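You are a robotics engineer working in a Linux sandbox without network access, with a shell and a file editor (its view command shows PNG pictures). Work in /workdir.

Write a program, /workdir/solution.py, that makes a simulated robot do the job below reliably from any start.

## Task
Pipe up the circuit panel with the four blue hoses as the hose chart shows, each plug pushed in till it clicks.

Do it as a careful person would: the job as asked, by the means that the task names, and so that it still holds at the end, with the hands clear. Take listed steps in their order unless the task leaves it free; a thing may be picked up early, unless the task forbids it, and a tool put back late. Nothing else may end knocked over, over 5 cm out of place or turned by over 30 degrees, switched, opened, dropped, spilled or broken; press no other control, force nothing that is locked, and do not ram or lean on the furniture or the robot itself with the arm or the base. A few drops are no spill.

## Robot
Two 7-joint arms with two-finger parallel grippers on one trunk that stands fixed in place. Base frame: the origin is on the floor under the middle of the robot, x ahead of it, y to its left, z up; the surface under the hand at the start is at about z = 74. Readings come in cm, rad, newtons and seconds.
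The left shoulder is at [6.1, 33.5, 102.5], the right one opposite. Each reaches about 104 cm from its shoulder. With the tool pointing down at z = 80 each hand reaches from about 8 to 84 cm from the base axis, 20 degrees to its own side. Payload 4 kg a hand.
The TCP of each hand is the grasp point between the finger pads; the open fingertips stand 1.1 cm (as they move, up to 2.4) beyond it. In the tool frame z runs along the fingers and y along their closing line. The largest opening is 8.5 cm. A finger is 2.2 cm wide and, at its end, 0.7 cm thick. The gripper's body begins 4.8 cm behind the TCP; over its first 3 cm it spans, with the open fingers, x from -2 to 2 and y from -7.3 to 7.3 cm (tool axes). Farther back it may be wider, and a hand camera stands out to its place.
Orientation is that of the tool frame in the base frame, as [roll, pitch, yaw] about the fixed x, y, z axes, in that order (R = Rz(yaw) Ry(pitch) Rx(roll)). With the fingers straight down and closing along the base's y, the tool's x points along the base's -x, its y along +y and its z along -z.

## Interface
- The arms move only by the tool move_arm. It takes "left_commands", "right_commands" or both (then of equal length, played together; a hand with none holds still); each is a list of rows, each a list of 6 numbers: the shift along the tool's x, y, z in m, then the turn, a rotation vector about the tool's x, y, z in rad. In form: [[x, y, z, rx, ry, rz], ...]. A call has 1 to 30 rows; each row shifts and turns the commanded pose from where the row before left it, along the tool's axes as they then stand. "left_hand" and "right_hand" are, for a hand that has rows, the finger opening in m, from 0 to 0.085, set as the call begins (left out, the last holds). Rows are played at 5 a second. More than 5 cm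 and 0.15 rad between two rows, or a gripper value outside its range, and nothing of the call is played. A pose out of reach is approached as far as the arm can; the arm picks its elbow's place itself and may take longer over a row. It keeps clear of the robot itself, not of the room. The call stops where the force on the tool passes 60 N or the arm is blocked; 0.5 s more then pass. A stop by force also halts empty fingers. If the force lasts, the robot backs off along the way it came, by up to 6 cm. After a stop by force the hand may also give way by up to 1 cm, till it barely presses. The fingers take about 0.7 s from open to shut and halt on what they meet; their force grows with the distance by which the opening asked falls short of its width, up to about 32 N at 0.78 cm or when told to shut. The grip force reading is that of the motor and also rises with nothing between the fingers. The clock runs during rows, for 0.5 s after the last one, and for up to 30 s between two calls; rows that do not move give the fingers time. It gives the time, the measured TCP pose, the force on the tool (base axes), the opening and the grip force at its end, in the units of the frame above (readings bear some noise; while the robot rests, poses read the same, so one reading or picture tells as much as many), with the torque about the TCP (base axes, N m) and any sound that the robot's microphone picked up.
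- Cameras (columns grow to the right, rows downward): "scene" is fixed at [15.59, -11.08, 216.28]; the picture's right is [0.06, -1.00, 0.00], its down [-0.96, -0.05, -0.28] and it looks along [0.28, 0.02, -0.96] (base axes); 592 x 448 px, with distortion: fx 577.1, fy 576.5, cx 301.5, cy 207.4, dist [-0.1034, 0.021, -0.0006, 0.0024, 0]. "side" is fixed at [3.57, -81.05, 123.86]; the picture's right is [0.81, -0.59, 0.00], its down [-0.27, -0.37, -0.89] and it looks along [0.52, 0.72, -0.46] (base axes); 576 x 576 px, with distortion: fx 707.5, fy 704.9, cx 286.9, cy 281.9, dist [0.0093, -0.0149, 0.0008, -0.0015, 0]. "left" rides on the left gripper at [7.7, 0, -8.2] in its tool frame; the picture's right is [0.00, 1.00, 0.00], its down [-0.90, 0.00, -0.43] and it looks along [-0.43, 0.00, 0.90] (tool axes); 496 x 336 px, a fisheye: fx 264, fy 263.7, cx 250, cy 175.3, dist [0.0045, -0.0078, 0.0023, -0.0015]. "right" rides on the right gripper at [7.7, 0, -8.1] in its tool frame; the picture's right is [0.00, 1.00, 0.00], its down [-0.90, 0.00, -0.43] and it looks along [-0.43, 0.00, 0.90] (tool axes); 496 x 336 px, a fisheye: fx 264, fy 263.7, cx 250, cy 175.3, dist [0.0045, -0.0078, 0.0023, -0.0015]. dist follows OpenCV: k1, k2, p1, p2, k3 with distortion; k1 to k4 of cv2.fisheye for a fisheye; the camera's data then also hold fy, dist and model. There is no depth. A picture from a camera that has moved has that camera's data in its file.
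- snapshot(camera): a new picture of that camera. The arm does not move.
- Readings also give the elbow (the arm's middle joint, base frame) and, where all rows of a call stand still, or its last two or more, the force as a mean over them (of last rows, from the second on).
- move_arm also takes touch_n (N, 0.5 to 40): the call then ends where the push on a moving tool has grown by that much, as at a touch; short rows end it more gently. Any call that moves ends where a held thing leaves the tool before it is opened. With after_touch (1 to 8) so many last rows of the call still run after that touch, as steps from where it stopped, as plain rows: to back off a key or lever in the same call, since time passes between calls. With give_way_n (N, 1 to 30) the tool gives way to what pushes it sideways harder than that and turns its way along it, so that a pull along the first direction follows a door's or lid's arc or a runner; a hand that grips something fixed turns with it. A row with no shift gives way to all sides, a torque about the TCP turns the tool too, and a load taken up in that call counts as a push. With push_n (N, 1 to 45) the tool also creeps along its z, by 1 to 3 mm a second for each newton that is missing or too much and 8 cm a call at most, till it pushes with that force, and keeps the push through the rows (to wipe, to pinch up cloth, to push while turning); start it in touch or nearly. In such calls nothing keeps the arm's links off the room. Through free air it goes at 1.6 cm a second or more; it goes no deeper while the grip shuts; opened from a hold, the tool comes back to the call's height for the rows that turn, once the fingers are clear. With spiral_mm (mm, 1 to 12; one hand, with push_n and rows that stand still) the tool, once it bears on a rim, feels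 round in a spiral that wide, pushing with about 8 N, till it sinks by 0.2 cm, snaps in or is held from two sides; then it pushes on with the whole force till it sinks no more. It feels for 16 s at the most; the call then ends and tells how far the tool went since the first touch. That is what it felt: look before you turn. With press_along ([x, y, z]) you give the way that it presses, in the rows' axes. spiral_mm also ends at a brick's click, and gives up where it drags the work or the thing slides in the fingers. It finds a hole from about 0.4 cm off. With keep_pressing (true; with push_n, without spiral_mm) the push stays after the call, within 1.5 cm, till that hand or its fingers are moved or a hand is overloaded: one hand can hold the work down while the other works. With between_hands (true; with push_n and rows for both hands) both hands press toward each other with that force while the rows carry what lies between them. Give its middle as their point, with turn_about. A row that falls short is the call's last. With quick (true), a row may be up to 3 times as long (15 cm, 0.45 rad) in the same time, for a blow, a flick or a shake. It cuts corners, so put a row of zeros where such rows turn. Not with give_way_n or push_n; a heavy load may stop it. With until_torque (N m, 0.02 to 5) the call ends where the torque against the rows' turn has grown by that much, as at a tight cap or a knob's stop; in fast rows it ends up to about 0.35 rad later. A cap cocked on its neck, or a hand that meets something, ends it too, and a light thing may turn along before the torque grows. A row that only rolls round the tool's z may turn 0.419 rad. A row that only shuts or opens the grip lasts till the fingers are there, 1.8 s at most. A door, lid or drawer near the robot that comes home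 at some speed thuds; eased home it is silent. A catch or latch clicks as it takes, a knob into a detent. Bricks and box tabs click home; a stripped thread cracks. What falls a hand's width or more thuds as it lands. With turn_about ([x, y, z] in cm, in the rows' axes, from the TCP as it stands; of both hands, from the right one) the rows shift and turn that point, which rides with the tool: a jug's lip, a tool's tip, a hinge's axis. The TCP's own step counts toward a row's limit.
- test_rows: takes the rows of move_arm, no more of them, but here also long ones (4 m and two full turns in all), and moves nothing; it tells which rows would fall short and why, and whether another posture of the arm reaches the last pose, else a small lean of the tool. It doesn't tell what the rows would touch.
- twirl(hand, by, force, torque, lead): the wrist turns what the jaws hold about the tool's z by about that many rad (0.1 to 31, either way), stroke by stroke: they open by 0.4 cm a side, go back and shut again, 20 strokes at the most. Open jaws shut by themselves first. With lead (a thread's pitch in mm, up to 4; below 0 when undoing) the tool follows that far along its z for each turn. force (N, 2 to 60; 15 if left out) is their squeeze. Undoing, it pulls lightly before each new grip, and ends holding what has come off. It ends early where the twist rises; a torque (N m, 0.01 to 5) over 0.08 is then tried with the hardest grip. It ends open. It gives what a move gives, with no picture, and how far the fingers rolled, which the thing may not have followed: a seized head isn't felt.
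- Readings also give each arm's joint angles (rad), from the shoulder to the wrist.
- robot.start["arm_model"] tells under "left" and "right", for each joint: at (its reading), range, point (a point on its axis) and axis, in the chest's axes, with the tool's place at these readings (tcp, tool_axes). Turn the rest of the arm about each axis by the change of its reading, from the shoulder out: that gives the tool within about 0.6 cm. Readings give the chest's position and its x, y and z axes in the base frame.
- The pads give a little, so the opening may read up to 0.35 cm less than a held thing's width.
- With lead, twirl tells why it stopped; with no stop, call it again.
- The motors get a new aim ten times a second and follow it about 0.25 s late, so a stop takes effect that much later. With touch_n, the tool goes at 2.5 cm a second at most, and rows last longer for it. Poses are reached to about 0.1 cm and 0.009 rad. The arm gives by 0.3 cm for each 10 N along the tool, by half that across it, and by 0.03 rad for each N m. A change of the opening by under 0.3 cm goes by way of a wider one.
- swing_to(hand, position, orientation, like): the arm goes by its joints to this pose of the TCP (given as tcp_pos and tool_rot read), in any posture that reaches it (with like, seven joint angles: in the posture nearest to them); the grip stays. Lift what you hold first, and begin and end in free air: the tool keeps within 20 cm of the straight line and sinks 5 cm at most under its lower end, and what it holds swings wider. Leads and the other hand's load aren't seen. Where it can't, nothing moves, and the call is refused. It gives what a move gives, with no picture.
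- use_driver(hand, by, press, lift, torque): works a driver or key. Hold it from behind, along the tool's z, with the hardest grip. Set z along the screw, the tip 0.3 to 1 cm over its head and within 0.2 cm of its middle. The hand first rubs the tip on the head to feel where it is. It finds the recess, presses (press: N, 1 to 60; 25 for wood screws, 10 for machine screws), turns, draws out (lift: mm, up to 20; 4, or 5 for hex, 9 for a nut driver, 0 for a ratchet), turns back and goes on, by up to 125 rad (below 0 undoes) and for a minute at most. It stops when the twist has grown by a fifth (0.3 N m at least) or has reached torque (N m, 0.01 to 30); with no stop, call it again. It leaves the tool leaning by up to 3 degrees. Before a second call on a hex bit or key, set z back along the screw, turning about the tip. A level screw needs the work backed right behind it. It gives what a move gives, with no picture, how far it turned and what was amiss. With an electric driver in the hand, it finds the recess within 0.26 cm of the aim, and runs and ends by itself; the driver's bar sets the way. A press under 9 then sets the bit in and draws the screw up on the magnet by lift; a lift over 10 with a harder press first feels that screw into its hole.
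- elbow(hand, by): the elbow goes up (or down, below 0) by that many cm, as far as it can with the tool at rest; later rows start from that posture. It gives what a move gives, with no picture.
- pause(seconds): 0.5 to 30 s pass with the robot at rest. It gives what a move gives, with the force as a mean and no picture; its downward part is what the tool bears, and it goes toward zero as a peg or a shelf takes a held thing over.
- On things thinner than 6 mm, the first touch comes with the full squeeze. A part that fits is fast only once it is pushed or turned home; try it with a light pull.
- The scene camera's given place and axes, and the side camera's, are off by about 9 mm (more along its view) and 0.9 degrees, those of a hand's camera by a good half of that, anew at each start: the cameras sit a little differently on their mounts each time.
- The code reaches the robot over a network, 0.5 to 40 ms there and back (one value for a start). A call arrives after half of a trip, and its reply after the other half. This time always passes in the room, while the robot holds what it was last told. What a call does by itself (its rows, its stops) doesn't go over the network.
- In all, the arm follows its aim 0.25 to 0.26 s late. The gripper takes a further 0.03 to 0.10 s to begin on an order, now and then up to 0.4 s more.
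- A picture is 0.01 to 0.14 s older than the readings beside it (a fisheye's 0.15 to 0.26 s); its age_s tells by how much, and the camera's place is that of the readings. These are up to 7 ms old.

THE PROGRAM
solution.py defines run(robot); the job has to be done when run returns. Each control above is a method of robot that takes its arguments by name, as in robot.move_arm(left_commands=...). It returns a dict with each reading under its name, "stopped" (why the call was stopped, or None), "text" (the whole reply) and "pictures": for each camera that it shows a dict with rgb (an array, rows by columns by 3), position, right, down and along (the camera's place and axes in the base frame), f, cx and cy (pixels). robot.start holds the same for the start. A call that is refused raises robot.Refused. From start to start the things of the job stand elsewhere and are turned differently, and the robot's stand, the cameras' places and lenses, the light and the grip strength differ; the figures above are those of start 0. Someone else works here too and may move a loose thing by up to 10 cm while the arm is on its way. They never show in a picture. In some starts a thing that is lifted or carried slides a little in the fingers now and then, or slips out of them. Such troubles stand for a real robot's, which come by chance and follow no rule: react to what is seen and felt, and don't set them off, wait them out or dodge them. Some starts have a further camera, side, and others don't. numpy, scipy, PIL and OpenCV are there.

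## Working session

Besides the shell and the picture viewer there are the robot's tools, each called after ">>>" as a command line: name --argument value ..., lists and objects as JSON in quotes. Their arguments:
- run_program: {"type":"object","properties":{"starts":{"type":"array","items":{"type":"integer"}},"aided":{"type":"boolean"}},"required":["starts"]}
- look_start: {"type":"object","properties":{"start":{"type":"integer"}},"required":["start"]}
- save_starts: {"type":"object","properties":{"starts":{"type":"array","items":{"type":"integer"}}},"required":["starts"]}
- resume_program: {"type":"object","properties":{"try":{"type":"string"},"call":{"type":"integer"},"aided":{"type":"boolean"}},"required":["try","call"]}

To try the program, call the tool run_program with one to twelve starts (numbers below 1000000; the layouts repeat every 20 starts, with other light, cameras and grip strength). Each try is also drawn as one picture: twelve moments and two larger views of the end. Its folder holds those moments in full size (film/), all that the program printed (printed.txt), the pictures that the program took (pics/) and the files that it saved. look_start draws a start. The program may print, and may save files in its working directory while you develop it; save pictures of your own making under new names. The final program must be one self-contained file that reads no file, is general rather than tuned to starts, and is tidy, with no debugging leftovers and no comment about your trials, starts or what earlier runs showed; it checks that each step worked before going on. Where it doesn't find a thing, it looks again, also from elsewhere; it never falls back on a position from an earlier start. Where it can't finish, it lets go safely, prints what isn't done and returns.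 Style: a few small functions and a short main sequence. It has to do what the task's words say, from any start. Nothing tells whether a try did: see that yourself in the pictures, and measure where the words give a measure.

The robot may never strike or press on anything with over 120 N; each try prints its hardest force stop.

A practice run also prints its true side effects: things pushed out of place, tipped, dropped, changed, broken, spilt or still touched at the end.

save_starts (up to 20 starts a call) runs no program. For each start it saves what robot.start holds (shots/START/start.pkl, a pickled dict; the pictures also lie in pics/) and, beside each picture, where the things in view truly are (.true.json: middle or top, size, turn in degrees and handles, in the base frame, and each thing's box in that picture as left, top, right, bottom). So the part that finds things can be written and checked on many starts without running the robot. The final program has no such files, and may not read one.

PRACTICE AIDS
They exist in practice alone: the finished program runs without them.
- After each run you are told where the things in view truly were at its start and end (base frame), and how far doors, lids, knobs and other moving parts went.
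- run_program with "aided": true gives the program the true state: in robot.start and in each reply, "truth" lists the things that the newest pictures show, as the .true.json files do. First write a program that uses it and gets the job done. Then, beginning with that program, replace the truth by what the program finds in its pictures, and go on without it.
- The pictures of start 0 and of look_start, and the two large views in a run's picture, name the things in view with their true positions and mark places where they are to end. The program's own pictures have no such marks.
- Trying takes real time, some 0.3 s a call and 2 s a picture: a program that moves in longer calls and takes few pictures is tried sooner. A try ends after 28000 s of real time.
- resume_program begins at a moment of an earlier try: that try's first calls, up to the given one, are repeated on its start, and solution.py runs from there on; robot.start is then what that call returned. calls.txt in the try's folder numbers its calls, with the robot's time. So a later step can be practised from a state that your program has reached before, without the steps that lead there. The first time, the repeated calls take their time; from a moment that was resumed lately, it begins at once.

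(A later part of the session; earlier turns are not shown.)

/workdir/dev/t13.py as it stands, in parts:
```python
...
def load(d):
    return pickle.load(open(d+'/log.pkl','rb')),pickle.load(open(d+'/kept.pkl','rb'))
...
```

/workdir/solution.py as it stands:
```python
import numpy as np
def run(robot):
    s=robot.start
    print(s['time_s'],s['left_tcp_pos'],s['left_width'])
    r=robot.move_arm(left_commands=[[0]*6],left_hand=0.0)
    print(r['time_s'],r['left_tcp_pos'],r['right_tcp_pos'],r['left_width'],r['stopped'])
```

```bash
cd /workdir && cat src/f_act.py src/g_main.py dev/hook.py dev/build.py dev/common.py
```

```text
# ---------------------------------------------------------------- looking

def swing_to_any(hand, poses):
    """Swings to the handiest of these poses; False if none is in reach."""
    now = hand.read("joint angles")
    postures = np.concatenate([hand.chain.postures(p, R, now) for p, R in poses])
    cost = np.abs(postures - now).max(1) + 0.5 * np.abs(postures[:, 2]) + 8 * np.maximum(0.35 - hand.chain.margin(postures), 0)
    return any(hand.swing(posture) for posture in postures[np.argsort(cost)[:3]])


def park(hand):
    swing_to_any(hand, [(np.array([34, 52 * hand.side, 108]), tool_axes(35 * hand.side + yaw, 0)) for yaw in (0, 90, 180, 270)])


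def look_from(hand, panel, eye, target, yaws=(0, 180)):
    """A picture of a target from as near to a place as the arm gets (both in panel axes, y toward the hand's side)."""
    eye, target = on_panel(panel, np.array([eye, target]) * [1, hand.side, 1])
    for share in (0, 0.15, 0.3, 0.5, 0.8):
        place = eye + share * (np.array([42, 25 * hand.side, 110]) - eye)
        aim = Rotation.align_vectors(target - place, -UP)[0].as_matrix()
        if swing_to_any(hand, [(place - R @ CAMERA_IN_TOOL, R) for R in (aim @ tool_axes(yaw * hand.side, 13) for yaw in yaws)]):
            return hand.look()
    raise Trouble(f"the {hand.name} arm finds no place to look from")


LooseEnd = collections.namedtuple("LooseEnd", "plug course port")  # port: where its hose's other plug is seated, or None
Sight = collections.namedtuple("Sight", "views ends loops")


class Job:
    """What is known of the panel, the chart and the work done."""

    def __init__(self, robot):
        self.robot, self.hands = robot, [Hand(robot, name) for name in SIDE]
        self.panel = self.chart = self.pairs = None
        self.seated, self.panel_views = set(), []

    def make_room_for(self, hand):
        for other in self.hands:
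            if other is not hand and other.pose()[0][1] * other.side < 45:
                park(other)

    def find_panel(self):
        views = [View(self.robot.start["pictures"][name]) for name in ("scene", *SIDE)]
        for hand in (*self.hands, None):
            self.panel = panel_roughly(views)
            if self.panel is not None or hand is None:
                break
            park(hand)
            views = [View(self.robot.snapshot(camera="scene")["pictures"]["scene"]), hand.look()]
        if self.panel is None:
            raise Trouble("the panel is not to be seen")

    def measure_panel(self, hand):
        """Looks at the ports from all round; that gives their places and how the hand's camera sits."""
        self.make_room_for(hand)
        for height in (27, 22, 32):
            hand.mount[:] = 0
            self.panel_views += [look_from(hand, self.panel, (x, y, height), (5, 0, 5), [yaw])
                                 for x, y, yaw in ((3, 0, 0), (5, -10, 60), (-8, 3, 120), (10, 6, 180))]
            hands = [other for other in self.hands if other is hand or other.mount.any()]
            self.panel, bores = fit_panel(self.panel, self.panel_views, [other.mount for other in hands])
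            trace("panel", self.panel, bores, hand.mount)  #D
            if bores.min() >= 14:
                return
        raise Trouble("the ports are not seen well enough")

    def read_chart(self, hand):
        for eye in ((-2, 5, 32), (4, -8, 30), (4, 18, 30), None):
            if eye is None:
                park(hand)
                view = View(self.robot.snapshot(camera="scene")["pictures"]["scene"])
            else:
                view = look_from(hand, self.panel, eye, (32, 0, 14))
            self.chart = find_chart(view, self.panel)
            self.pairs = None if self.chart is None else read_chart(view, self.chart)
            trace("chart", self.chart, self.pairs)  #D
            if self.pairs:
                return
        raise Trouble("the chart cannot be read")

    def survey(self, hand, y):
        """Looks from three places at the table around y (panel axes) and makes out the loose ends and the finished loops."""
        if hand.read("width") < 8:
            hand.rest(width=8.5)
        along = np.array([0, y * hand.side, 0])
        views = [look_from(hand, self.panel, along + eye, along + (2, 0, 0)) for eye in ((0, -14, 40), (-12, 6, 40), (9, 12, 36))]
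        self.seated -= {port for port in self.seated
                        if any(sight_bore(view, on_panel(self.panel, PORTS[port]), 0.2) is not None for view in views)}
        seats = {port: seat(self.panel, port) for port in self.seated}
        plugs = [plug for plug in find_plugs(views, self.panel)
                 if all(np.linalg.norm((plug - home)[:3] * [1, 1, 0.5]) > 1.6 for home in seats.values())]
        anchors = [port for pair in self.pairs for port in pair if self.seated & set(pair) == {port}]
        hoses, loops = trace_hoses(views, self.panel, plugs, [seats[port] for port in anchors],
                                   [[seats[port] for port in pair] for pair in self.pairs if self.seated >= set(pair)])
        ends = [LooseEnd(plug, course, None if k is None else anchors[k]) for plug, (course, k) in zip(plugs, hoses)]
        trace("survey", hand.name, len(self.seated), *[f"{np.round(end.plug - [*self.panel[:3], 0, 0], 1).tolist()}{end.port or ''}" for end in ends], keep=dict(ends=[tuple(e) for e in ends], loops=loops, panel=self.panel, chart=self.chart, seated=set(self.seated), mounts={h.name: h.mount.copy() for h in self.hands}))  #D
        return Sight(views, ends, loops)

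    def obstacles(self, sight, end, also=()):
        """What is in the way of handling a loose end."""
        others = [other for other in sight.ends if other is not end]
        plugs = [other.plug for other in others] + [seat(self.panel, port) for port in self.seated] + list(also)
        courses = [other.course for other in others if not np.array_equal(other.course[-1], end.course[0])]
        return Obstacles(self.panel, self.chart, plugs, courses + sight.loops)


# ---------------------------------------------------------------- handling a plug

def holds_plug(hand):
    return 1.0 < hand.read("width") < 1.5


def go_over(hand, move):
    if not hand.swing(move.posture):
        raise Trouble("the arm does not get there")


def close_on(hand, pose):
    hand.go(backed(pose, 0, 1.8), step=2.5, rest=1)
    hand.go(pose, step=0.45, touch_n=8)
    trace("down", hand.pose()[0] - pose[0], bool(hand.reply["stopped"]), hand.read("ft_force"))  #D
    if hand.pose()[0][2] > pose[0][2] + 0.35:
        raise Trouble("something lies under the fingers")
    hand.rest(width=0)


def take_plug(hand, panel, move, views):
    """Looks at the plug from close by and grips it."""
    go_over(hand, move)
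    hand.go(approach_path(move.grip, move.plug)[1], width=OPENING, rest=1)
    view = hand.look()
    plug, _ = fit_plug([view, *views], panel, move.plug, 0.15)
    likeness = plug_likeness([view], plug[None])[0]
    trace("check", plug - move.plug, likeness, keep=dict(plug=plug))  #D
    if likeness < 0.5:
        raise Trouble("the plug is no longer where it was")
    close_on(hand, move.grip.pose(plug))
    if not holds_plug(hand):
        raise Trouble("the fingers did not close on the plug alone")


def carry(hand, path):
    if hand.go(*path, step=3, rest=1) or not holds_plug(hand):
        raise Trouble("the plug was lost or caught on the way")


def held_plug(view, pose, grip):
    """Where the held plug's middle is and which way it points, in tool axes, from the rims of its collar and its body."""
    trials = grid(np.arange(-1, 1, 0.025), np.radians(np.arange(-12, 30))).reshape(-1, 2, 1, 1)
    across = np.array([0.0, 1.0, 0.0])
    normal = np.cross(grip.tip_way, across)
    middle, tilt = grip.middle + trials[:, 0] * normal, trials[:, 1]
    way, out = np.cos(tilt) * grip.tip_way + np.sin(tilt) * normal, np.cos(tilt) * normal - np.sin(tilt) * grip.tip_way
    angles = np.radians([-40, -30, -15, 15, 30, 40])[:, None]
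    arc = np.cos(angles) * out + np.sin(angles) * across
    red, blue = chroma(view.rgb, 25)
    collar, black = np.clip((blue - red) / 0.6, 0, 1), View(view.picture).maps[..., 0]

    def mean(image, along, radius, gap=0.0):
        return view.sample(image, pose[0] + (middle + along * way + radius * arc + gap * out) @ pose[1].T).mean(1)

    score = (mean(collar, -1.45, 0.52, -0.1) - mean(collar, -1.45, 0.52, 0.1)
             + mean(black, 1.3, 0.53, -0.1) - mean(black, 1.3, 0.53, 0.1) + mean(black, 0, 0.6)) / 3
    weights = np.maximum(score - score.max() + 0.04, 0)
    trace("held", np.average(trials[:, :, 0, 0], 0, weights) * [1, 57.3], score.max())  #D
    if score.max() < 0.5:
        raise Trouble("the plug sits askew in the fingers")
    return np.average(middle[:, 0], 0, weights), unit(np.average(way[:, 0], 0, weights))


def wipe_port(hand, pose):
    """Strokes outward with the plug's tip just over a port, to push aside a hose that lies on it."""
    p, R = backed(pose, 0, 1.2)
    hand.go((p, R), step=0.5, touch_n=3)
    for yaw in (0, 180, 90, 270):
        hand.go((p + np.r_[1.8 * heading(yaw), 0], R), (p, R), step=0.5, touch_n=4)


def plug_in(hand, grip, goal):
    """Sets the held plug straight over its port, feels for the bore and pushes until it clicks."""
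    for attempt in range(3):
        carry(hand, [backed(grip.pose(goal), 0, 3.7)])
        middle, way = held_plug(hand.look(), hand.pose(), grip)
        trace("hover", hand.read("width"), hand.read("joint angles"), keep=dict(middle=middle, tip_way=way))  #D
        if way @ grip.tip_way < np.cos(np.radians(14)):
            raise Trouble("the plug sits askew in the fingers")
        R = grip.axes(*goal[3:]) @ Rotation.align_vectors(grip.tip_way, way)[0].as_matrix()
        pose = goal[:3] - R @ middle, R
        hand.heard.clear()
        hand.go(backed(pose, 0, 3), backed(pose, 0, 1.6), step=0.7, rest=1)
        if attempt:
            wipe_port(hand, pose)
        began = hand.reply["time_s"]  #D
        hand.rest(2, push_n=20, spiral_mm=6, press_along=way.tolist())
        trace("pushed", hand.pose()[0] - pose[0], hand.heard, round(hand.reply["time_s"] - began, 1), hand.read("ft_force"))  #D
        if any("snap" in sound for sound in hand.heard):
            return
        hand.go(backed(hand.pose(), 0, 2), step=0.7)
    raise Trouble("the plug does not click")


def let_go(hand, back):
    hand.rest(width=OPENING)
    hand.go(*leaving_path(hand.pose(), back), step=2.5)


def put_down(hand, pose):
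    hand.go(backed(pose, 0, 1.5), step=3, rest=1)
    hand.go(pose, step=0.45, touch_n=5)
    let_go(hand, 0)


# ---------------------------------------------------------------- the steps of the job

def lies_flat(end):
    return end.plug[4] == 0


def way_from_work(job, pair):
    """The direction in which a pair's hose is to lie: away from the ports that come later."""
    later = [seat(job.panel, port) for other in job.pairs if other != pair for port in other if port not in job.seated]
    return unit(sum(seat(job.panel, port)[:2] / 2 for port in pair) - np.mean(later, 0)[:2]) if later else np.zeros(2)


def best_spots(job, hand, obstacles, first, second, away):
    """The few best places, with their costs, for a loose end that is to go to `second` while its hose is seated in `first`."""
    spots = free_spots(obstacles, job.panel, seat(job.panel, first), away)[:6:2]
    return [(cost + min(plan_second_plug(hand, obstacles, job.panel, spot, second).cost, 8), spot) for cost, spot in spots]


def plan_lifting(job, hand, sight, end):
    """The move that takes a plug and lifts its whole hose off the table."""
    obstacles = job.obstacles(sight, end)
    return cheapest(hand, obstacles, [
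        Move(dislike + obstacles.cost(grip, end.plug) + share, grip, end.plug,
             lifting_path(grip, end.plug, (1 - share) * end.course.mean(0)[:2] + share * np.array([36, 33 * hand.side])))
        for grip, dislike in SLANTED.items() for share in (0, 0.4, 0.8) if lies_flat(end)])


def plan_laying(job, hand, sight, end, grip, pair):
    """The move that lays a hanging hose from a free spot to one port of a pair; also that port and the spot."""
    rest = sight._replace(ends=[other for other in sight.ends if not np.array_equal(other.course[-1], end.course[0])])
    obstacles, options = job.obstacles(rest, end), []
    for first, second in (pair, pair[::-1]):
        later = job.obstacles(rest, end, [seat(job.panel, first)])
        for cost, spot in sorted(best_spots(job, hand, later, first, second, way_from_work(job, pair)), key=lambda spot: spot[0])[:1]:
            move = cheapest(hand, obstacles, [Move(cost + more, grip, None, laying_path(grip, spot, goal, pitch), goal)
                                              for goal, more in seats_and_costs(obstacles, grip, job.panel, first, spot)
                                              for pitch in (-60, -25)])
            trace("laying", first, spot - [*job.panel[:3], 0, 0], cost, move.cost, None if move.goal is None else move.goal[3])  #D
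            options.append((move, first, spot))
    return min(options, key=lambda option: option[0].cost, default=(Move(np.inf), None, None))


def plug_first_end(job, hand, sight, pair, ends):
    """Plugs one end of a free hose in and lays its other end ready; returns where that is, or None if no end is easy to take."""
    lift, end = min(((plan_lifting(job, hand, sight, end), end) for end in ends), key=lambda option: option[0].cost)
    trace("lift", lift.cost, end.plug - [*job.panel[:3], 0, 0], lift.grip and lift.grip.slant)  #D
    if lift.cost > 3:
        return None
    lay, port, spot = plan_laying(job, hand, sight, end, lift.grip, pair)
    if lay.cost == np.inf:
        raise Trouble("the hand does not get at the ports")
    take_plug(hand, job.panel, lift, sight.views)
    carry(hand, lift.path)
    job.robot.snapshot(camera="scene")  #D
    go_over(hand, lay)
    hand.rest(3)
    job.robot.snapshot(camera="scene")  #D
    carry(hand, lay.path[1:])
    plug_in(hand, lay.grip, lay.goal)
    job.seated.add(port)
    let_go(hand, 6)
    return spot


def plug_second_end(job, hand, sight, port, end):
    """Plugs the loose end of a hose in; returns False if it is not easy to take."""
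    obstacles = job.obstacles(sight, end)
    if not lies_flat(end) or min(obstacles.cost(grip, end.plug) for grip in SLANTED) > 2.5:
        return False
    move = plan_second_plug(hand, obstacles, job.panel, end.plug, port)
    trace("second", port, move.cost, *([] if move.goal is None else [move.goal[3], move.grip.slant]))  #D
    if move.cost == np.inf:
        return False
    take_plug(hand, job.panel, move, sight.views)
    carry(hand, move.path)
    plug_in(hand, move.grip, move.goal)
    job.seated.add(port)
    let_go(hand, 6)
    return True


def lay_out(job, hand, sight, pair, ends):
    """Picks an awkward end up by its plug or its hose and lays it where it is easy to take; returns that spot."""
    options = []
    for end in ends:
        obstacles = job.obstacles(sight, end)
        if end.port:
            spots = best_spots(job, hand, obstacles, end.port, pair[pair[0] == end.port], way_from_work(job, pair))
        else:
            spots = free_spots(obstacles, job.panel, end.course[len(end.course) // 2], unit(np.array([-1, hand.side])))[:6:2]
        moves, with_plug = [], job.obstacles(sight, end, [end.plug])
        for (handle, distance), grip in itertools.product(handles(job.panel, end.plug, end.course), UPRIGHT):
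            take_cost = (with_plug if distance else obstacles).cost(grip, handle) + 0.15 * distance + 0.5 * bool(distance)
            for cost, spot in spots if take_cost < np.inf else []:
                goal = spot - np.r_[min(distance, 8) * heading(spot[3]), 0, 0, 0]
                path = carry_path(grip, handle, spot) + [backed(grip.pose(spot), 0, 4 + min(distance, 8))]
                moves.append(Move(take_cost + cost + obstacles.cost(grip, goal), grip, handle, path, goal))
        options.append(cheapest(hand, obstacles, moves))
    move = min(options, key=lambda move: move.cost)
    if move.cost == np.inf:
        raise Trouble("the hose cannot be taken where it lies")
    trace("lay out", move.cost, move.plug - [*job.panel[:3], 0, 0], move.goal - [*job.panel[:3], 0, 0])  #D
    go_over(hand, move)
    hand.go(approach_path(move.grip, move.plug)[1], width=OPENING)
    close_on(hand, move.grip.pose(move.plug))
    trace("width", hand.read("width"))  #D
    hand.go(*move.path, step=3)
    put_down(hand, move.grip.pose(move.goal))
    return move.goal


def free_hand(job, hand, sight):
    """Stands a plug that the hand still holds on a free part of the table, lets go and rises."""
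    p, R = hand.pose()
    if holds_plug(hand) and p[2] > job.panel[2] + 5:
        grip, obstacles = next(iter(SLANTED)), job.obstacles(sight, LooseEnd(None, np.zeros((1, 3)), None))
        yaw = np.degrees(np.arctan2(R[0, 1], -R[1, 1]))
        places = [np.r_[on_panel(job.panel, (x, y, 2.5)), yaw, -89] for x in (-12, -9) for y in range(-36, 37, 3)]
        place = min(places, key=lambda place: obstacles.cost(grip, place) + 0.1 * np.linalg.norm(place[:2] - p[:2]))
        hand.go((np.r_[p[:2], max(p[2], CARRY_Z)], R), grip.pose(np.r_[place[:2], CARRY_Z, place[3:]]), step=3)
        put_down(hand, grip.pose(place))
    elif p[2] < job.panel[2] + 22:
        let_go(hand, 0)


def connect(job, hand, pair):
    """Joins a pair of ports with one hose, looking afresh before each step."""
    y = 22 * hand.side
    for _ in range(10):
        if job.seated >= set(pair):
            return
        job.make_room_for(hand)
        sight, spot = job.survey(hand, y), None
        try:
            if job.seated & set(pair):
                ends = [end for end in sight.ends if end.port in pair]
                done = ends and plug_second_end(job, hand, sight, pair[pair[0] == ends[0].port], ends[0])
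            else:
                ends = [end for end in sight.ends if end.port is None and (end.plug[1] - job.panel[1]) * hand.side > -5]
                ends = sorted(ends, key=lambda end: end.course[:, 1].mean() * hand.side)[:2]
                done = ends and (spot := plug_first_end(job, hand, sight, pair, ends)) is not None
            if not ends:
                y = 22 * hand.side if y != 22 * hand.side else 0
                raise Trouble("no plug is in sight")
            if not done:
                spot = lay_out(job, hand, sight, pair, ends)
            if spot is not None:
                y = 0.7 * (spot[1] - job.panel[1])
        except Trouble as trouble:
            trace("TROUBLE", trouble)  #D
            free_hand(job, hand, sight)


def run(robot):
    job = Job(robot)
    job.find_panel()
    for hand in job.hands[::-1]:
        job.measure_panel(hand)
    job.read_chart(job.hands[0])
    job.pairs.sort(key=lambda pair: -sum(PORTS[port][1] for port in pair))
    for hand, pair in zip(np.repeat(job.hands, 2), job.pairs):
        connect(job, hand, pair)
    job.survey(job.hands[1], 0)  #D
    for hand in job.hands:
        park(hand)
    print("seated", len(job.seated), sorted(set(PORTS) - job.seated - {"G"}))


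# ---- dev hook
import pickle as _pk, time as _tm, traceback as _tb
_LOG=[]; _T0=_tm.time(); _NOW=[0]
def trace(*a,keep=None):
    with open('trace.txt','a') as f: print(f'#{len(_LOG)-1} t={_NOW[0]:.0f} r={_tm.time()-_T0:.0f}',*[np.round(x,2) if isinstance(x,(float,np.floating)) else x for x in a],file=f)
    if keep is not None: _KEPT.append((len(_LOG)-1,a[0],keep))
_KEPT=[]
class _Rec:
    def __init__(s, robot):
        s._r=robot; s.start=robot.start; s.Refused=robot.Refused; _LOG.append(('start',{},robot.start))
    def __getattr__(s,name):
        f=getattr(s._r,name)
        def call(**k):
            try: r=f(**k)
            except s.Refused as e:
                _LOG.append((name,k,{'refused':str(e)})); trace(name,'REFUSED',str(e)[:200]); raise
            _LOG.append((name,k,r)); _NOW[0]=r.get('time_s',_NOW[0])
            extra=[l for l in r['text'].splitlines() if l.startswith(('heard','the '))]
            if (r.get('stopped') or extra) and 'spiral_mm' not in k: trace('   >',name,(r.get('stopped') or '')[:160],extra)
            return r
        return call
_run=run
def run(robot):
    np.set_printoptions(precision=2,suppress=True,linewidth=200)
    try: _run(_Rec(robot))
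    except Exception:
        trace(_tb.format_exc()); raise
    finally:
        print('sim',round(_NOW[0]),'real',round(_tm.time()-_T0),'cpu',round(_tm.process_time()))
        _pk.dump(_LOG,open('log.pkl','wb')); _pk.dump(_KEPT,open('kept.pkl','wb'))
import sys,glob,re
src=''.join(open(f).read() for f in sorted(glob.glob('/workdir/src/*.py')))
if sys.argv[1:]==['final']:
    src=''.join(l for l in src.splitlines(True) if not l.rstrip().endswith('#D'))
else:
    for f in sys.argv[1:]: src+=open(f).read()
    src+=open('/workdir/dev/hook.py').read()
open('/workdir/solution.py','w').write(src); compile(src,'solution.py','exec'); print(len(src.splitlines()),'lines')
import pickle,time,sys,glob,os
sys.path.insert(0,'/workdir/dev'); from mont import mont
for _f in sorted(glob.glob('/workdir/src/*.py')): exec(compile(open(_f).read(),_f,'exec'))
np.set_printoptions(precision=2,suppress=True,linewidth=190)
def views_of(log,mounts):
    V=[];last=log[0][2]; Rp=[]
    for n,k,r in log:
        if 'left_tcp_pos' in r: last=r
        if n=='snapshot':
            c=k['camera']; v=View(r['pictures'][c],mounts.get(c))
            if c in SIDE:
                p,R=np.array(last[c+'_tcp_pos']),Rotation.from_euler('xyz',last[c+'_tool_rot']).as_matrix()
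                for box in finger_boxes(last[c+'_width']): v.paint(v.clear,p+box_points(box,1.0)@R.T,0)
            v.cam=c; v.reply=last; v.truth=r.get('truth'); V.append(v); Rp.append(r)
    return V,Rp
def survey(s):
    cal=pickle.load(open('/workdir/v/cal5.pkl','rb'))
    log=pickle.load(open(f'/workdir/runs/005_start{s}/log.pkl','rb'))
    V,Rp=views_of(log,cal[s][1])
    return log,V,Rp,cal[s][0]
def show(im): cv2.imwrite('/workdir/v/m.png',im)
def trace(*a,keep=None): print(*a)
```

View /workdir/start0/pics/000_scene.png

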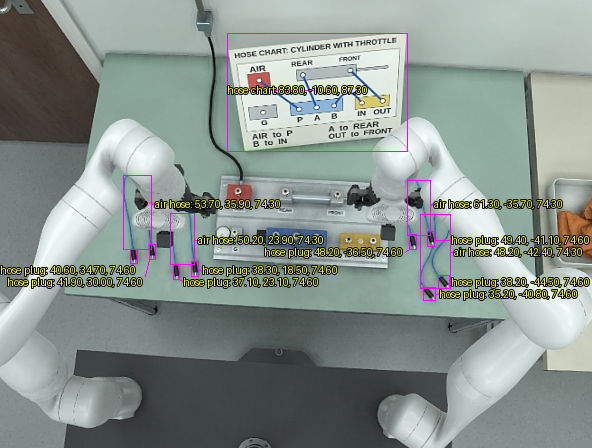

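```bash
cd /workdir && ls runs dev && ls runs/007_start0 && cat dev/tr.sh dev/snaps.py dev/mont.py && dev/tr.sh 007_start19 0 200
```

```text
dev:
build.py
cam.py
common.py
exp1.py
exp2.py
exp3.py
exp4.py
hook.py
kin.py
lib0.py
mont.py
snaps.py
t1.py
t10.py
t11.py
t12.py
t13.py
t14.py
t15.py
t16.py
t17.py
t18.py
t19.py
t2.py
t20.py
t21.py
t22.py
t23.py
t3.py
t4.py
t5.py
t6.py
t7.py
t8.py
t9.py
tr.sh

runs:
002_start0
003_start0
004_start0
005_start1
005_start10
005_start15
005_start16
005_start19
005_start9
006_start0
006_start1
006_start16
006_start9
007_start0
007_start1
007_start16
007_start19
007_start9
008_start9
calls.txt
film
film.png
kept.pkl
log.pkl
pics
printed.txt
solution.py
trace.txt
#!/bin/bash
# tr.sh run [from-call] [to-call]
awk -v a=${2:-0} -v b=${3:-99999} '{n=substr($1,2)+0; if (n>=a && n<=b) print}' /workdir/runs/$1/trace.txt | grep -v -E " (ratings|laying|down|check|hover|panel|chart) " | sed -E 's/ t=[0-9]+ r=[0-9]+//; s/stopped in row [0-9]+ \([a-z ]+\)://; s/; the commanded.*//; s/\.0([],])/\1/g; s/, /,/g; s/ +/ /g' | cut -c1-${W:-200}
# usage: snaps.py cols scale run:call run:call ...   (first snapshot at or after call)
import sys,pickle,cv2,numpy as np
cols=int(sys.argv[1]); sc=float(sys.argv[2]); ims=[]; cache={}
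for a in sys.argv[3:]:
    d,cs=a.split(':')
    if d not in cache: cache={d:pickle.load(open(f'/workdir/runs/{d}/log.pkl','rb'))}
    log=cache[d]
    for c in cs.split(','):
        j=next(j for j in range(int(c),len(log)) if log[j][0]=='snapshot')
        im=np.ascontiguousarray(log[j][2]['pictures'][log[j][1]['camera']]['rgb'][...,::-1])
        im=cv2.resize(im,(int(496*sc),int(336*sc)),interpolation=cv2.INTER_CUBIC if sc>1 else cv2.INTER_AREA); cv2.putText(im,f'{d[-7:]}:{j}',(4,14),0,0.45,(0,0,255),1); ims.append(im)
while len(ims)%cols: ims.append(np.zeros_like(ims[0]))
cv2.imwrite('/workdir/v/m.png',np.vstack([np.hstack(ims[i:i+cols]) for i in range(0,len(ims),cols)]))
import sys,pickle,cv2,numpy as np
def mont(ims,cols,scale=1.0,labels=None):
    H=max(i.shape[0] for i in ims); W=max(i.shape[1] for i in ims)
    out=[]
    for k,i in enumerate(ims):
        c=np.zeros((H,W,3),np.uint8); c[:i.shape[0],:i.shape[1]]=i
        c=cv2.resize(c,None,fx=scale,fy=scale,interpolation=cv2.INTER_CUBIC if scale>1 else cv2.INTER_AREA)
        cv2.putText(c,str(labels[k] if labels else k),(4,16),0,0.5,(0,0,255),1,cv2.LINE_AA); out.append(c)
    while len(out)%cols: out.append(np.zeros_like(out[0]))
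    return np.vstack([np.hstack(out[i:i+cols]) for i in range(0,len(out),cols)])
if __name__=='__main__':
    S=pickle.load(open(sys.argv[1],'rb')); idx=eval(sys.argv[2]); cols=int(sys.argv[3]); sc=float(sys.argv[4])
    cv2.imwrite('/workdir/v/m.png',mont([S[i]['rgb'][:,:,::-1] for i in idx],cols,sc,[f"{i} {S[i]['cam']} {S[i]['tag']}" for i in idx]))
#26 survey left 0 [-4.7,30.5,0.7,200.8,0] [7,38.4,0.7,159.6,0] [5.3,33.9,0.7,159.6,0] [-3,26.1,0.7,201,0]
#26 lift 0.67 [ -4.7 30.55 0.65 200.81 0. ] 38
#35 swing_to REFUSED it found no way there; nothing moved
#35 TROUBLE the arm does not get there
#42 > swing_to ['heard: thud']
#47 survey left 0 [7,38.4,0.7,159.4,0] [8.8,35,0.7,15.7,0]
#47 lift inf [ 7. 38.35 0.65 159.42 0. ] None
#47 lay out 0.26 [ 7. 38.35 0.65 159.42 0. ] [ 6.56 46.21 0.65 136. 0. ]
#52 width 1.29
#64 survey left 0 [6.7,45.9,0.7,144.2,0] [8.6,34.9,0.7,16.5,-18.6] [8.7,22.6,0.7,264.6,0]
#64 lift 0.48 [ 8.71 22.58 0.65 264.6 0. ] 38
#78 held [0.13 1.67] 0.85
#80 pushed [ 0.01 -0.14 -0.22] ['heard: snap'] 4.2 [ 1.1 -0.2 1.4]
#89 survey left 1 [6.7,45.9,0.7,144.5,0] [-2.7,34.2,0.7,125.3,0]AIR [4.5,33.6,0.7,175.6,0]
#89 second P 1.72 225.0 38
#98 held [-0.03 -0.6 ] 0.71
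#100 pushed [ 0.03 -0.04 -0.48] ['heard: snap'] 4.4 [1.4 0.2 0. ]
#102 > move_arm the arm was blocked (arm near the robot's body)
#104 > swing_to stopped (left hand): the arm was blocked (arm near the robot's body)
#110 survey left 2 [4.5,33.5,0.7,175.4,0] [6.7,45.8,0.7,144.8,0]
#110 lift 0.07 [ 4.51 33.53 0.65 175.37 0. ] 38
#124 held [0.12 0.3 ] 0.72
#126 pushed [-0.03 -0.16 -0.06] ['heard: snap'] 4.6 [1.2 0.9 0.9]
#135 survey left 2
#135 TROUBLE no plug is in sight
#141 survey left 2
#141 TROUBLE no plug is in sight
#147 survey left 2 [-6.3,-25.5,0.7,155.9,0] [-9.5,-29.4,0.7,156.1,0] [0.1,-29.5,0.7,155.9,0] [-1.8,-33.9,0.7,160.1,0]
#147 TROUBLE no plug is in sight
#153 survey left 2
#153 TROUBLE no plug is in sight
#159 survey left 2 [-6.4,-25.4,0.7,156.9,0] [-9.5,-29.3,0.7,157.2,0] [0.1,-29.4,0.7,157.3,0] [-1.9,-33.8,0.7,161.1,0]
#159 TROUBLE no plug is in sight
#165 survey left 2
#165 TROUBLE no plug is in sight
#171 survey left 2 [-6.4,-25.4,0.7,156.4,0] [-9.6,-29.3,0.7,156.4,0] [-0,-29.4,0.7,156.1,0] [-2,-33.8,0.7,159.8,0]
#171 TROUBLE no plug is in sight
#177 survey left 2
#177 TROUBLE no plug is in sight
#183 survey left 2 [-6.4,-25.4,0.7,156,0] [-9.5,-29.3,0.7,156.8,0] [0.1,-29.5,0.7,156.2,0] [-1.9,-33.9,0.7,158.1,0]
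#183 TROUBLE no plug is in sight
#190 survey right 2 [-9.6,-29.4,0.7,156.6,0] [-6.5,-25.5,0.7,156.4,0] [0,-29.5,0.7,156.7,0] [-2,-33.9,0.7,157.8,0] [-0.1,-0.2,7.6,288.5,-79.4]
#190 lift 0.88 [ -9.58 -29.42 0.65 156.65 0. ] 38
#199 swing_to REFUSED it found no way there; nothing moved
#199 TROUBLE the arm does not get there
```

```bash
cd /workdir && grep -h -E " width " runs/007*/trace.txt | sed -E 's/ t=[0-9]+ r=[0-9]+//' | tr '\n' ';'; echo; W=170 dev/tr.sh 007_start16 0 2000 | grep -v -E "survey (left|right) [0-9]$" | awk '!s[$2$3$4$5$6$7]++' | head -70
```

```text
#54 width 1.21;#179 width 1.27;#100 width 1.2;#117 width 1.28;#134 width 1.3;#151 width 1.3;#189 width 0.27;#282 width 1.18;#299 width 0.19;#373 width 1.2;#390 width 1.21;#407 width 1.2;#431 width 0.06;#462 width 1.27;#162 width 1.27;#200 width 0.35;#287 width 0.26;#304 width 1.18;#52 width 1.29;#216 width 1.22;#254 width 0.26;#277 width 1.19;#294 width 1.24;#329 width 0.29;#371 width 1.3;#110 width 0.0;#171 width 0.0;#203 width 0.0;#220 width 0.0;#237 width 0.0;#254 width 0.0;#271 width 0.0;#288 width 0.0;#305 width 0.0;#322 width 0.0;#339 width 0.0;#356 width 0.0;#414 width 1.26;#477 width 1.26;
#26 survey left 0 [0.3,39.1,0.7,182.4,0] [0.5,34.3,0.7,182.1,0] [-9.7,30.8,0.7,179.4,0] [-9.8,26.1,0.7,177.2,0]
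#26 lift 0.65 [ -9.7 30.81 0.65 179.44 0. ] 38
#40 held [0. 0.35] 0.88
#42 pushed [-0.01 -0.12 -0.24] ['heard: snap'] 4.5 [ 0.7 0.7 -0.4]
#51 survey left 1 [6.2,41.5,0.7,120.2,0]AIR [0.3,39.1,0.7,183.1,0] [0.5,34.3,0.7,182.2,0]
#51 second P 1.74 195.0 38
#60 held [0.03 0.32] 0.87
#62 pushed [-0.11 -0.03 0.5 ] [] 2.8 [ 0. -0.6 -1.1]
#65 held [-0.01 0.01] 0.83
#72 pushed [-0.08 -0.01 -0.11] ['heard: snap'] 3.7 [ 0.6 0.2 -0.8]
#81 survey left 2 [0.5,34.3,0.7,183.1,0] [0.3,39.1,0.7,182.7,0] [-11.6,-21.5,0.7,210.1,0] [-9.3,-25.7,0.7,209.6,0]
#81 lift 0.03 [ 0.27 39.09 0.65 182.7 0. ] 38
#90 swing_to REFUSED it found no way there; nothing moved
#90 TROUBLE the arm does not get there
#96 > move_arm ['heard: thud']
#97 > swing_to ['heard: thud']
#102 survey left 2 [-11.6,-21.6,0.7,209.3,0]
#102 TROUBLE no plug is in sight
#108 survey left 2 [-11.6,-21.5,0.7,208.2,0] [-9.3,-25.8,0.7,208.2,0] [-1,-39.4,0.7,206,0] [1.1,-43.7,0.7,207.1,0]
#114 survey left 2 [-11.7,-21.6,0.7,208.8,0] [-9.4,-25.7,0.7,209.9,0]
#120 survey left 2 [-11.6,-21.5,0.7,208.8,0] [-9.3,-25.7,0.7,208,0] [-1,-39.4,0.7,205.4,0] [1.1,-43.7,0.7,207.8,0]
#126 survey left 2 [-11.6,-21.5,0.7,208.4,0]
#132 survey left 2 [-11.6,-21.6,0.7,208.5,0] [-9.3,-25.8,0.7,208.1,0] [-1.1,-39.5,0.7,207,0] [1.1,-43.7,0.7,206.8,0]
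#138 survey left 2 [-11.6,-21.5,0.7,208.6,0] [-9.3,-25.7,0.7,208.5,0]
#144 survey left 2 [-11.6,-21.6,0.7,208.6,0] [-9.3,-25.8,0.7,208,0] [-1,-39.4,0.7,204.2,0] [1.1,-43.8,0.7,207.3,0]
#150 survey left 2 [-11.4,-21.5,0.7,208.3,0]
#157 survey right 2 [-1.1,-39.8,0.7,205.7,0] [-9.3,-26,0.7,208.6,0] [1,-44.1,0.7,205.9,0] [-11.6,-21.8,0.7,210,0]
#157 lift inf [-11.57 -21.82 0.65 209.99 0. ] None
#157 lay out 1.72 [ -9.29 -26.02 0.65 208.62 0. ] [-10.24 -38.21 0.65 232. 0. ]
#162 width 1.27
#174 survey right 2 [-10,-38,0.7,231.3,0] [-1.1,-39.8,0.7,206.9,0] [1,-44.1,0.7,206.2,0] [-11.8,-21.9,0.7,196.7,0]
#174 lift 0.04 [ -9.96 -38.02 0.65 231.29 0. ] 38
#195 survey right 2 [0.3,-26.9,0.7,75.7,0] [-8,-32.7,0.7,175.1,0] [-1.1,-39.9,0.7,208.6,0] [1,-44.1,0.7,205.6,0]
#195 lift 3.94 [ 0.98 -44.14 0.65 205.58 0. ] 38
#195 lay out 5.21 [ 5.6 -36.44 0.55 -151.37 0. ] [ 3.74 -31.1 0.65 176. 0. ]
#200 width 0.35
#212 survey right 2 [-0.1,-27.7,0.7,89.2,0] [-3.5,-30.8,0.7,176.4,0] [-8,-32.7,0.7,175.7,0] [0.3,-43.9,0.7,221.7,0]
#212 lift 0.14 [ 0.34 -43.91 0.65 221.72 0. ] 38
#226 held [-0.12 4.4 ] 0.93
#228 pushed [-0. 0.09 -0.3 ] ['heard: snap'] 4.5 [ 1.2 -0.2 0.3]
#237 survey right 3 [8.5,-40.6,0.7,252.6,0] [-11,-37.9,0.7,225.9,0]IN [12.3,-32,1.1,324.9,-45.7]
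#237 second B 1.71 150.0 38
#246 held [0. 1.42] 0.73
#248 pushed [-0.16 0.06 -0.09] ['heard: snap'] 4.4 [1.2 1. 0.2]
#250 > move_arm the arm was blocked (arm near the robot's body)
#257 survey right 4 [8.5,-40.5,0.7,253.1,0] [12.6,-32.2,0.7,126,0]
#257 lift 0.08 [ 12.64 -32.18 0.65 125.97 0. ] 38
#271 held [-0.28 -8.07] 0.89
#273 pushed [ 0.02 0.06 -0.44] ['heard: snap'] 4.8 [0.6 0. 0.9]
#282 survey right 5 [9.5,-32.1,0.7,272.4,-14.7]FRONT
#282 lay out 3.96 [ 10.05 -26.21 1.12 -105.58 0. ] [ 5.24 -32.85 0.65 256. 0. ]
#287 width 0.26
#299 survey right 5 [5,-37.8,0.9,233.2,-23.9]FRONT
#299 lay out 2.54 [ 5.03 -37.76 0.89 233.19 -23.93] [ 3.76 -38.79 0.65 256. 0. ]
#304 width 1.18
#316 survey right 5 [5,-40.4,0.7,183.8,0]FRONT
#316 second OUT 2.16 300.0 38
#325 held [ 0.19 -0.18] 0.82
#327 pushed [ 0.12 -0.23 -0.07] ['heard: snap'] 4.3 [ 0.4 -0.6 0.7]
```

```bash
cd /workdir && W=150 dev/tr.sh 007_start1 0 420 | grep -v -E "survey (left|right) [0-9]$" | awk '!s[$2$3$4$5$6$7]++' | head -70; grep -l test_rows dev/*.py runs/*/calls.txt | head
```

```text
#15 swing_to REFUSED it found no way there; nothing moved
#29 survey left 0 [-8.2,33.2,0.7,184.8,0] [0.1,35.8,0.7,149.5,0] [-7.4,28.8,0.7,210.5,0] [2.9,40.1,0.7,146.1,0]
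#29 lift 0.66 [ 2.88 40.12 0.65 146.12 0. ] 38
#43 held [ 0.21 -0.04] 0.9
#45 pushed [-0.09 -0.21 -0.31] ['heard: snap'] 4.1 [0.1 0.5 0.7]
#54 survey left 1 [-5.7,31.6,0.7,173.1,0] [-6.4,27.2,0.7,181.3,0] [-3.8,41.1,0.7,137.7,0]AIR [20.8,18.9,0.7,335.7,-30.1]
#54 second P 1.59 225.0 38
#63 held [0.07 0.59] 0.85
#65 pushed [-0.12 -0.13 -0.48] ['heard: snap'] 6.4 [0.2 0.9 0.3]
#74 survey left 2 [-5.7,31.6,0.7,173.7,0] [-6.3,27.2,0.7,181.9,0] [-11.3,-24.1,0.7,156.9,0]
#74 lift 0.65 [ -5.68 31.59 0.65 173.66 0. ] 38
#83 TROUBLE the arm does not get there
#95 survey left 2 [-7,31.4,0.7,44,-13.1] [-3.5,36.8,0.7,-2.3,0]
#95 lift inf [ -6.96 31.39 0.66 44.04 -13.12] None
#95 lay out 1.54 [-3.53 36.82 0.65 -2.29 0. ] [ 3.61 47.23 0.65 24. 0. ]
#100 width 1.2
#103 > move_arm the force on the tool changed by as much as was asked
#112 survey left 2 [3.9,47.4,0.7,0.8,0] [-5.5,30.8,0.9,347,-28.2]
#112 lift inf [ 3.94 47.37 0.65 0.82 0. ] None
#112 lay out 1.73 [ 3.94 47.37 0.65 0.82 0. ] [ 7.99 47.67 0.65 0. 0. ]
#117 width 1.28
#129 survey left 2 [7.8,47.8,0.7,0.3,0] [-5.2,30.7,0.9,325.5,-28.1]
#129 lift inf [ 7.83 47.77 0.65 0.33 0. ] None
#129 lay out 1.9 [ 7.83 47.77 0.65 0.33 0. ] [ 10.89 42.95 0.65 344. 0. ]
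#134 width 1.3
#146 survey left 2 [-5.1,30.4,0.7,314.1,-28.1] [11.2,42.8,0.7,343.4,0]
#146 lift inf [ -5.05 30.44 0.74 314.11 -28.14] None
#146 lay out 2.03 [ 11.16 42.78 0.65 343.36 0. ] [ 5.15 29.43 0.65 304. 0. ]
#163 survey left 2 [5,29.2,0.7,284.2,0] [-5.7,30,0.7,321,0]
#163 lift 0.87 [ 5. 29.23 0.65 284.21 0. ] 38
#184 survey left 2 [-10.4,39,0.7,166.1,0] [-7.8,36.8,0.7,179,0] [2.6,-43.1,0.7,124.9,28.1]
#184 lift inf [ -7.76 36.77 0.65 179.01 0. ] None
#184 lay out 2.04 [-3.58 34.49 1.81 95.3 0. ] [ 0.29 38.93 0.65 72. 0. ]
#189 width 0.27
#201 survey left 2 [-9.7,38.8,0.7,204,0] [-1.6,43.7,0.7,164.6,0]
#201 lift 0.03 [ -1.61 43.65 0.65 164.59 0. ] 38
#215 > move_arm ['heard: thud']
#222 survey left 2 [0.5,33.7,0.7,49.2,0] [-4.3,34.3,0.7,99.9,0]
#222 lift 1.7 [ 0.54 33.7 0.65 49.17 0. ] 38
#240 > move_arm ['heard: thud,thud,thud']
#249 TROUBLE no plug is in sight
#256 survey right 2 [-0.2,-39.2,0.7,204.7,0] [-12.9,-28.8,0.7,158,0] [2.4,-43.3,0.7,211.7,0] [-11.4,-24.1,0.7,157.1,0]
#256 lift 0.34 [-12.88 -28.76 0.65 157.95 0. ] 38
#277 survey right 2 [-9.8,-14.5,0.7,163.3,0] [0,-39.6,0.7,203,0] [2.3,-43.3,0.7,211.1,0] [5.2,-24,0.7,12.1,0]
#277 lift inf [ -9.84 -14.49 0.65 163.31 0. ] None
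#277 lay out 1.99 [ -9.84 -14.49 0.65 163.31 0. ] [ -4.74 -46.78 0.65 304. 0. ]
#282 width 1.18
#294 survey right 2 [-5.3,-46.7,0.7,315.2,0] [-0,-39.5,0.7,203.8,0] [2.5,-43.4,0.7,209.5,0] [5.9,-25.2,0.7,74.1,0]
#294 lift 5.61 [ -0. -39.53 0.65 203.81 0. ] 38
#294 lay out 1.78 [ 7.73 -40.35 0.55 -150.66 0. ] [ -0.5 -31.33 0.65 184. 0. ]
#299 width 0.19
#311 survey right 2 [-6.5,-32.2,0.7,189,0] [0.1,-40.4,0.7,244.9,0] [-5.5,-47,0.7,297,0] [5.9,-25.4,0.7,78.4,0]
#311 lift 0.04 [ -6.47 -32.23 0.65 189.01 0. ] 38
#325 held [0.01 0.52] 0.89
#327 pushed [-0.03 0.25 -0.24] ['heard: snap'] 6.3 [ 1.2 -0.2 0.6]
#336 survey right 3 [-5.3,-46.9,0.7,292.3,0] [5.3,-25.5,0.7,95.5,0]
#342 survey right 3 [-5.3,-46.8,0.7,292.4,0] [5.2,-25.5,0.7,94.5,0]
#348 survey right 3 [5.3,-25.6,0.7,94.5,0]IN
#348 second B 1.36 150.0 38
#357 held [-0.09 -0.23] 0.82
#359 pushed [-0.15 0.13 -0.14] ['heard: snap'] 4.6 [ 0.5 -0.4 0.9]
#360 > move_arm ['the right forearm leant on something,up to 16 N']
#361 > move_arm the arm was blocked (arm near the robot's body)
#368 survey right 4 [-0.5,-33.2,0.7,336.9,0]
#368 lift inf [ -0.49 -33.17 0.65 336.87 0. ] None
#368 lay out 0.65 [ -0.49 -33.17 0.65 336.87 0. ] [-12.11 -46.31 0.65 240. 0. ]
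#385 survey right 4 [-10.1,-40.4,0.7,283.9,0]
#385 lift inf [-10.09 -40.4 0.65 283.89 0. ] None
#385 lay out 1.8 [-10.09 -40.4 0.65 283.89 0. ] [ 9.3 -47.17 0.65 312. 0. ]
#390 width 1.21
dev/exp2.py
runs/003_start0/calls.txt
runs/004_start0/calls.txt
```

```bash
cd /workdir && cat > dev/calls.py <<'EOF'
# usage: calls.py run from to  -> compact listing of calls
import sys,pickle,numpy as np
np.set_printoptions(precision=1,suppress=True,linewidth=200)
log=pickle.load(open(f'/workdir/runs/{sys.argv[1]}/log.pkl','rb'))
for i in range(int(sys.argv[2]),int(sys.argv[3])+1):
    n,k,r=log[i]
    h=k.get('hand') or k.get('camera') or ('left' if 'left_commands' in k else 'right')
    if n=='snapshot': print(i,'snap',h); continue
    if 'refused' in r: print(i,n,'REFUSED',np.array(k.get('like',0))); continue
    if n=='test_rows': print(i,n,r['text'][:200]); continue
    o={a:b for a,b in k.items() if a in('touch_n','push_n','left_hand','right_hand')}
    print(i,n[:4],h[0],len(k.get(h+'_commands',[])),*[f'{a[-4:]}={b:.3f}' for a,b in o.items()],'t%.0f'%r['time_s'],np.array(r[h+'_tcp_pos']),'w%.2f'%r[h+'_width'],np.array(r[h+'_ft_force']),np.array(r[h+'_joint angles']) if len(sys.argv)>4 else '',(r['stopped'] or '')[-60:],[l for l in r['text'].splitlines() if l.startswith('heard')] or '')
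EOF
python dev/calls.py 007_start1 206 216; python dev/calls.py 007_start1 227 243; grep -E "^#(2[0-4][0-9]) " runs/007_start1/trace.txt | grep -E "laying|TROUBLE|>" | cut -c1-220; grep -n -B2 -A6 test_rows dev/exp2.py | head -40; grep -i -A3 "test_rows\|would" runs/003_start0/printed.txt | head -20
```

```text
206 move l 5 ch_n=8.000 t518 [41.5 36.5 76.8] w2.34 [ 0.4 -0.6 -0.6]   
207 move l 1 hand=0.000 t519 [41.5 36.6 76.8] w1.20 [-0.6 -0.6  0.5]   
208 move l 17 t523 [ 41.8  26.8 120.9] w1.20 [ 0.6  0.5 -0.6]   
209 snap scene
210 swing_to REFUSED [-1.   0.1 -2.3  1.5  0.4  1.8 -2. ]
211 move l 24 t529 [35.  25.5 93.8] w1.20 [ 0.2  0.1 -0.2]   
212 move l 6 t530 [34.6 25.4 79. ] w1.20 [-0.4  0.1  0.3]   
213 move l 4 ch_n=5.000 t532 [35.2 25.7 77.9] w1.20 [-0.3  0.  -0.5]   
214 move l 1 hand=0.024 t533 [35.2 25.7 77.9] w2.41 [ 0.8  0.1 -0.6]   
215 move l 9 t535 [35.1 26.  95.8] w2.41 [-0.4 -0.5  0.6]   ['heard: thud']
216 move l 1 hand=0.085 t536 [35.1 26.  95.7] w8.50 [ 0.5 -0.5  0.2]   
227 move l 4 ch_n=8.000 t572 [42.  26.1 76.7] w2.41 [0.2 0.1 0.1]   
228 move l 1 hand=0.000 t573 [42.  26.1 76.7] w1.28 [-0.6  0.1  0.2]   
229 move l 18 t577 [ 31.4  27.4 120.9] w1.28 [-0.4 -0.6 -0.9]   
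230 snap scene
231 swing_to REFUSED [-1.   0.1 -2.3  1.5  0.4  1.8 -2. ]
232 move l 27 t579 [ 31.    9.2 114. ] w1.28 [ 0.2  1.1 -0.3]   
233 move l 23 t580 [ 30.9   9.2 113.9] w1.28 [ 0.6 -0.6  0.9]   
234 move l 30 ch_n=5.000 t581 [ 30.9   9.2 113.7] w1.28 [-0.4  0.8  0.3]   
235 move l 30 ch_n=5.000 t582 [ 30.9   9.1 113.6] w1.28 [ 0.1  0.1 -1.3]   
236 move l 30 ch_n=5.000 t582 [ 31.    9.1 113.5] w1.28 [ 1.  -0.3  0.1]   
237 move l 30 ch_n=5.000 t583 [ 31.1   9.2 113.4] w1.28 [-0.1  0.7 -1.2]   
238 move l 24 ch_n=5.000 t584 [ 31.5   9.5 113.2] w1.28 [-0.1 -0.6 -0.6]   
239 move l 1 hand=0.024 t585 [ 31.6   9.5 113.2] w2.37 [-0.2 -0.2  0.1]   ['heard: thud']
240 move l 9 t586 [ 31.6   9.7 114. ] w2.37 [0.3 1.2 0.4]   ['heard: thud, thud, thud']
241 move l 1 hand=0.085 t587 [ 31.6   9.7 114. ] w8.52 [-0.4 -0.1 -0.6]   
242 swing_to REFUSED [ 1.8  1.1  2.   1.7 -0.7  1.6  0.2]
243 swing_to REFUSED [ 1.9  0.8  1.7  1.7 -0.4  1.4 -0.2]
#201 t=507 r=748 laying A [-15.    25.98   0.65 120.     0.  ] 2.04 4.11 225.0
#210 t=523 r=771 TROUBLE the arm does not get there
#215 t=535 r=800    > move_arm  ['heard: thud']
#222 t=557 r=830 laying A [-15.    25.98   0.65 120.     0.  ] 2.06 4.13 225.0
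#231 t=577 r=860 TROUBLE the arm does not get there
#239 t=585 r=880    > move_arm  ['heard: thud']
#240 t=586 r=882    > move_arm  ['heard: thud, thud, thud']
#249 t=610 r=946 TROUBLE no plug is in sight
28-    p0,R0=b.pose(h)
29-    rows=rows_between(p0,R0,port+[0,0,8]-R2@tip,R2)
30:    t=robot.test_rows(right_commands=rows); print(t)
31-    b.go(h,port+[0,0,8]-R2@tip,R2); show(b,h)
32-    print(plugs(b.snap(h,'turned'))); b.snap('side')
33-    b.go(h,port+[0,0,0.5]-R2@tip,R2,step=2)
34-    b.go(h,port+[0,0,0.5]-R2@tip,R2); show(b,h)
35-    print(plugs(b.snap(h,'over'))); b.snap('side')
36-    for k in range(10):
```

```bash
cd /workdir && python - <<'EOF'
import pickle
log=pickle.load(open('runs/007_start1/log.pkl','rb'))
print(log[232][2]['text']); print([k for k in log[232][2]])
log=pickle.load(open('runs/003_start0/log.pkl','rb')) if __import__('os').path.exists('runs/003_start0/log.pkl') else []
for n,k,r in log:
    if n=='test_rows': print(r); break
EOF
ls runs/003_start0 runs/004_start0; grep -i -n "row" runs/003_start0/printed.txt runs/004_start0/printed.txt | cut -c1-400 | head; grep -n test_rows runs/004_start0/solution.py | head
```

```text
time_s: 579.3
left_tcp_pos: [30.96, 9.25, 114.02]
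left_tool_rot: [2.948, -0.448, -2.974]
left_ft_force: [0.2, 1.1, -0.3]
left_moment: [-0.02, -0.02, -0.01]
left_width: 1.28
left_grip_force: 25.4
left_joint angles: [3.061, -0.714, 1.689, 1.203, 0.3, 2.051, 1.714]
left_elbow: [33.02, 33.87, 134.63]
left hand out of reach, approached as far as the arm can: row 8 (row 8: joint 1, 6 at its end (1 is at the shoulder); short by 1.3 cm and 0.052 rad)
right_tcp_pos: [33.96, -52.03, 108.01]
right_tool_rot: [3.14, 0.003, -0.609]
right_ft_force: [-0.4, 0.2, -0.2]
right_moment: [0.0, -0.02, 0.0]
right_width: 8.5
right_grip_force: 0.1
right_joint angles: [-0.056, 0.065, 0.59, 1.691, -0.035, 1.398, 0.042]
right_elbow: [8.9, -34.09, 144.45]
left joints allow a turn about the tool's z of: [1.222, -4.712]
chest position: [-0.01, 0.02, 102.47]
chest axes: [[1.0, -0.0001, 0.0], [0.0001, 1.0, 0.0], [0.0, 0.0, 1.0]]
['stopped', 'text', 'time_s', 'left_tcp_pos', 'left_tool_rot', 'left_ft_force', 'left_moment', 'left_width', 'left_grip_force', 'left_joint angles', 'left_elbow', 'left hand out of reach, approached as far as the arm can', 'right_tcp_pos', 'right_tool_rot', 'right_ft_force', 'right_moment', 'right_width', 'right_grip_force', 'right_joint angles', 'right_elbow', "left joints allow a turn about the tool's z of", 'chest position', 'chest axes', 'truth', 'pictures']
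runs/003_start0:
calls.txt
film
film.png
pics
printed.txt
shots.pkl
solution.py

runs/004_start0:
calls.txt
film
film.png
pics
printed.txt
shots.pkl
solution.py
runs/003_start0/printed.txt:5:stopped: stopped in row 12 (right hand): the force on the tool changed by as much as was asked; the commanded pose now lies on the row's line, as far along as the tool got
runs/003_start0/printed.txt:7:    8.6 [49.75, -36.13, 76.44] F [0.3, -1.0, 0.9] M [0.01, 0.03, -0.02] w 2.95 g 0.0 stopped in row 12 (right hand): the force on the tool changed by as much as was asked; the commanded pose now lies on the row's line, as far along as the tool got ["right joints allow a turn about the tool's z of: [6.283, -0.175]", "stopped in row 12 (right hand): the force on the too
runs/003_start0/printed.txt:17:{'stopped': None, 'text': 'every row is in reach', 'every row is in reach': '', 'truth': [{'name': 'air hose', 'centre': [53.7, 35.9, 74.3], 'corners': [[42.5, 35.2, 74.6], [43.8, 30.6, 74.6], [63.0, 36.5, 74.2], [62.2, 39.9, 74.2]], 'top_z': 74.7}, {'name': 'hose plug', 'centre': [40.6, 34.7, 74.6], 'size': [1.3, 1.3, 3.6], 'yaw': -74.0, 'tilt': 90, 'foot_top_z': [7
runs/004_start0/printed.txt:4:stopped: stopped in row 13 (right hand): the force on the tool changed by as much as was asked; the commanded pose now lies on the row's line, as far along as the tool got
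runs/004_start0/printed.txt:5:      after 28.8 tip-port [ 0.089 -0.185 -0.39 ] F [-0.6, -1.0, 0.6] M [-0.02, 0.01, -0.02] w 1.25 stopped in row 13 (right hand): the force on the tool change [] [(array([-0.189, -0.01 ,  2.422]), 5)]
runs/004_start0/printed.txt:9:stopped: stopped in row 11 (right hand): the force on the tool changed by as much as was asked; the commanded pose now lies on the row's line, as far along as the tool got
runs/004_start0/printed.txt:10:      after 39.0 tip-port [-0.065  0.164 -0.142] F [0.2, -0.7, 1.9] M [-0.05, -0.02, 0.01] w 1.25 stopped in row 11 (right hand): the force on the tool change [] [(array([-0.184, -0.011,  2.343]), 5)]
runs/004_start0/printed.txt:12:stopped: stopped in row 13 (right hand): the force on the tool changed by as much as was asked; the commanded pose now lies on the row's line, as far along as the tool got
runs/004_start0/printed.txt:13:      after 44.1 tip-port [-0.141  0.352 -0.136] F [0.0, 0.0, 1.8] M [0.02, -0.01, 0.02] w 1.25 stopped in row 13 (right hand): the force on the tool change [] [(array([-0.257, -0.003,  2.425]), 5)]
runs/004_start0/printed.txt:15:stopped: stopped in row 13 (right hand): the force on the tool changed by as much as was asked; the commanded pose now lies on the row's line, as far along as the tool got
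```

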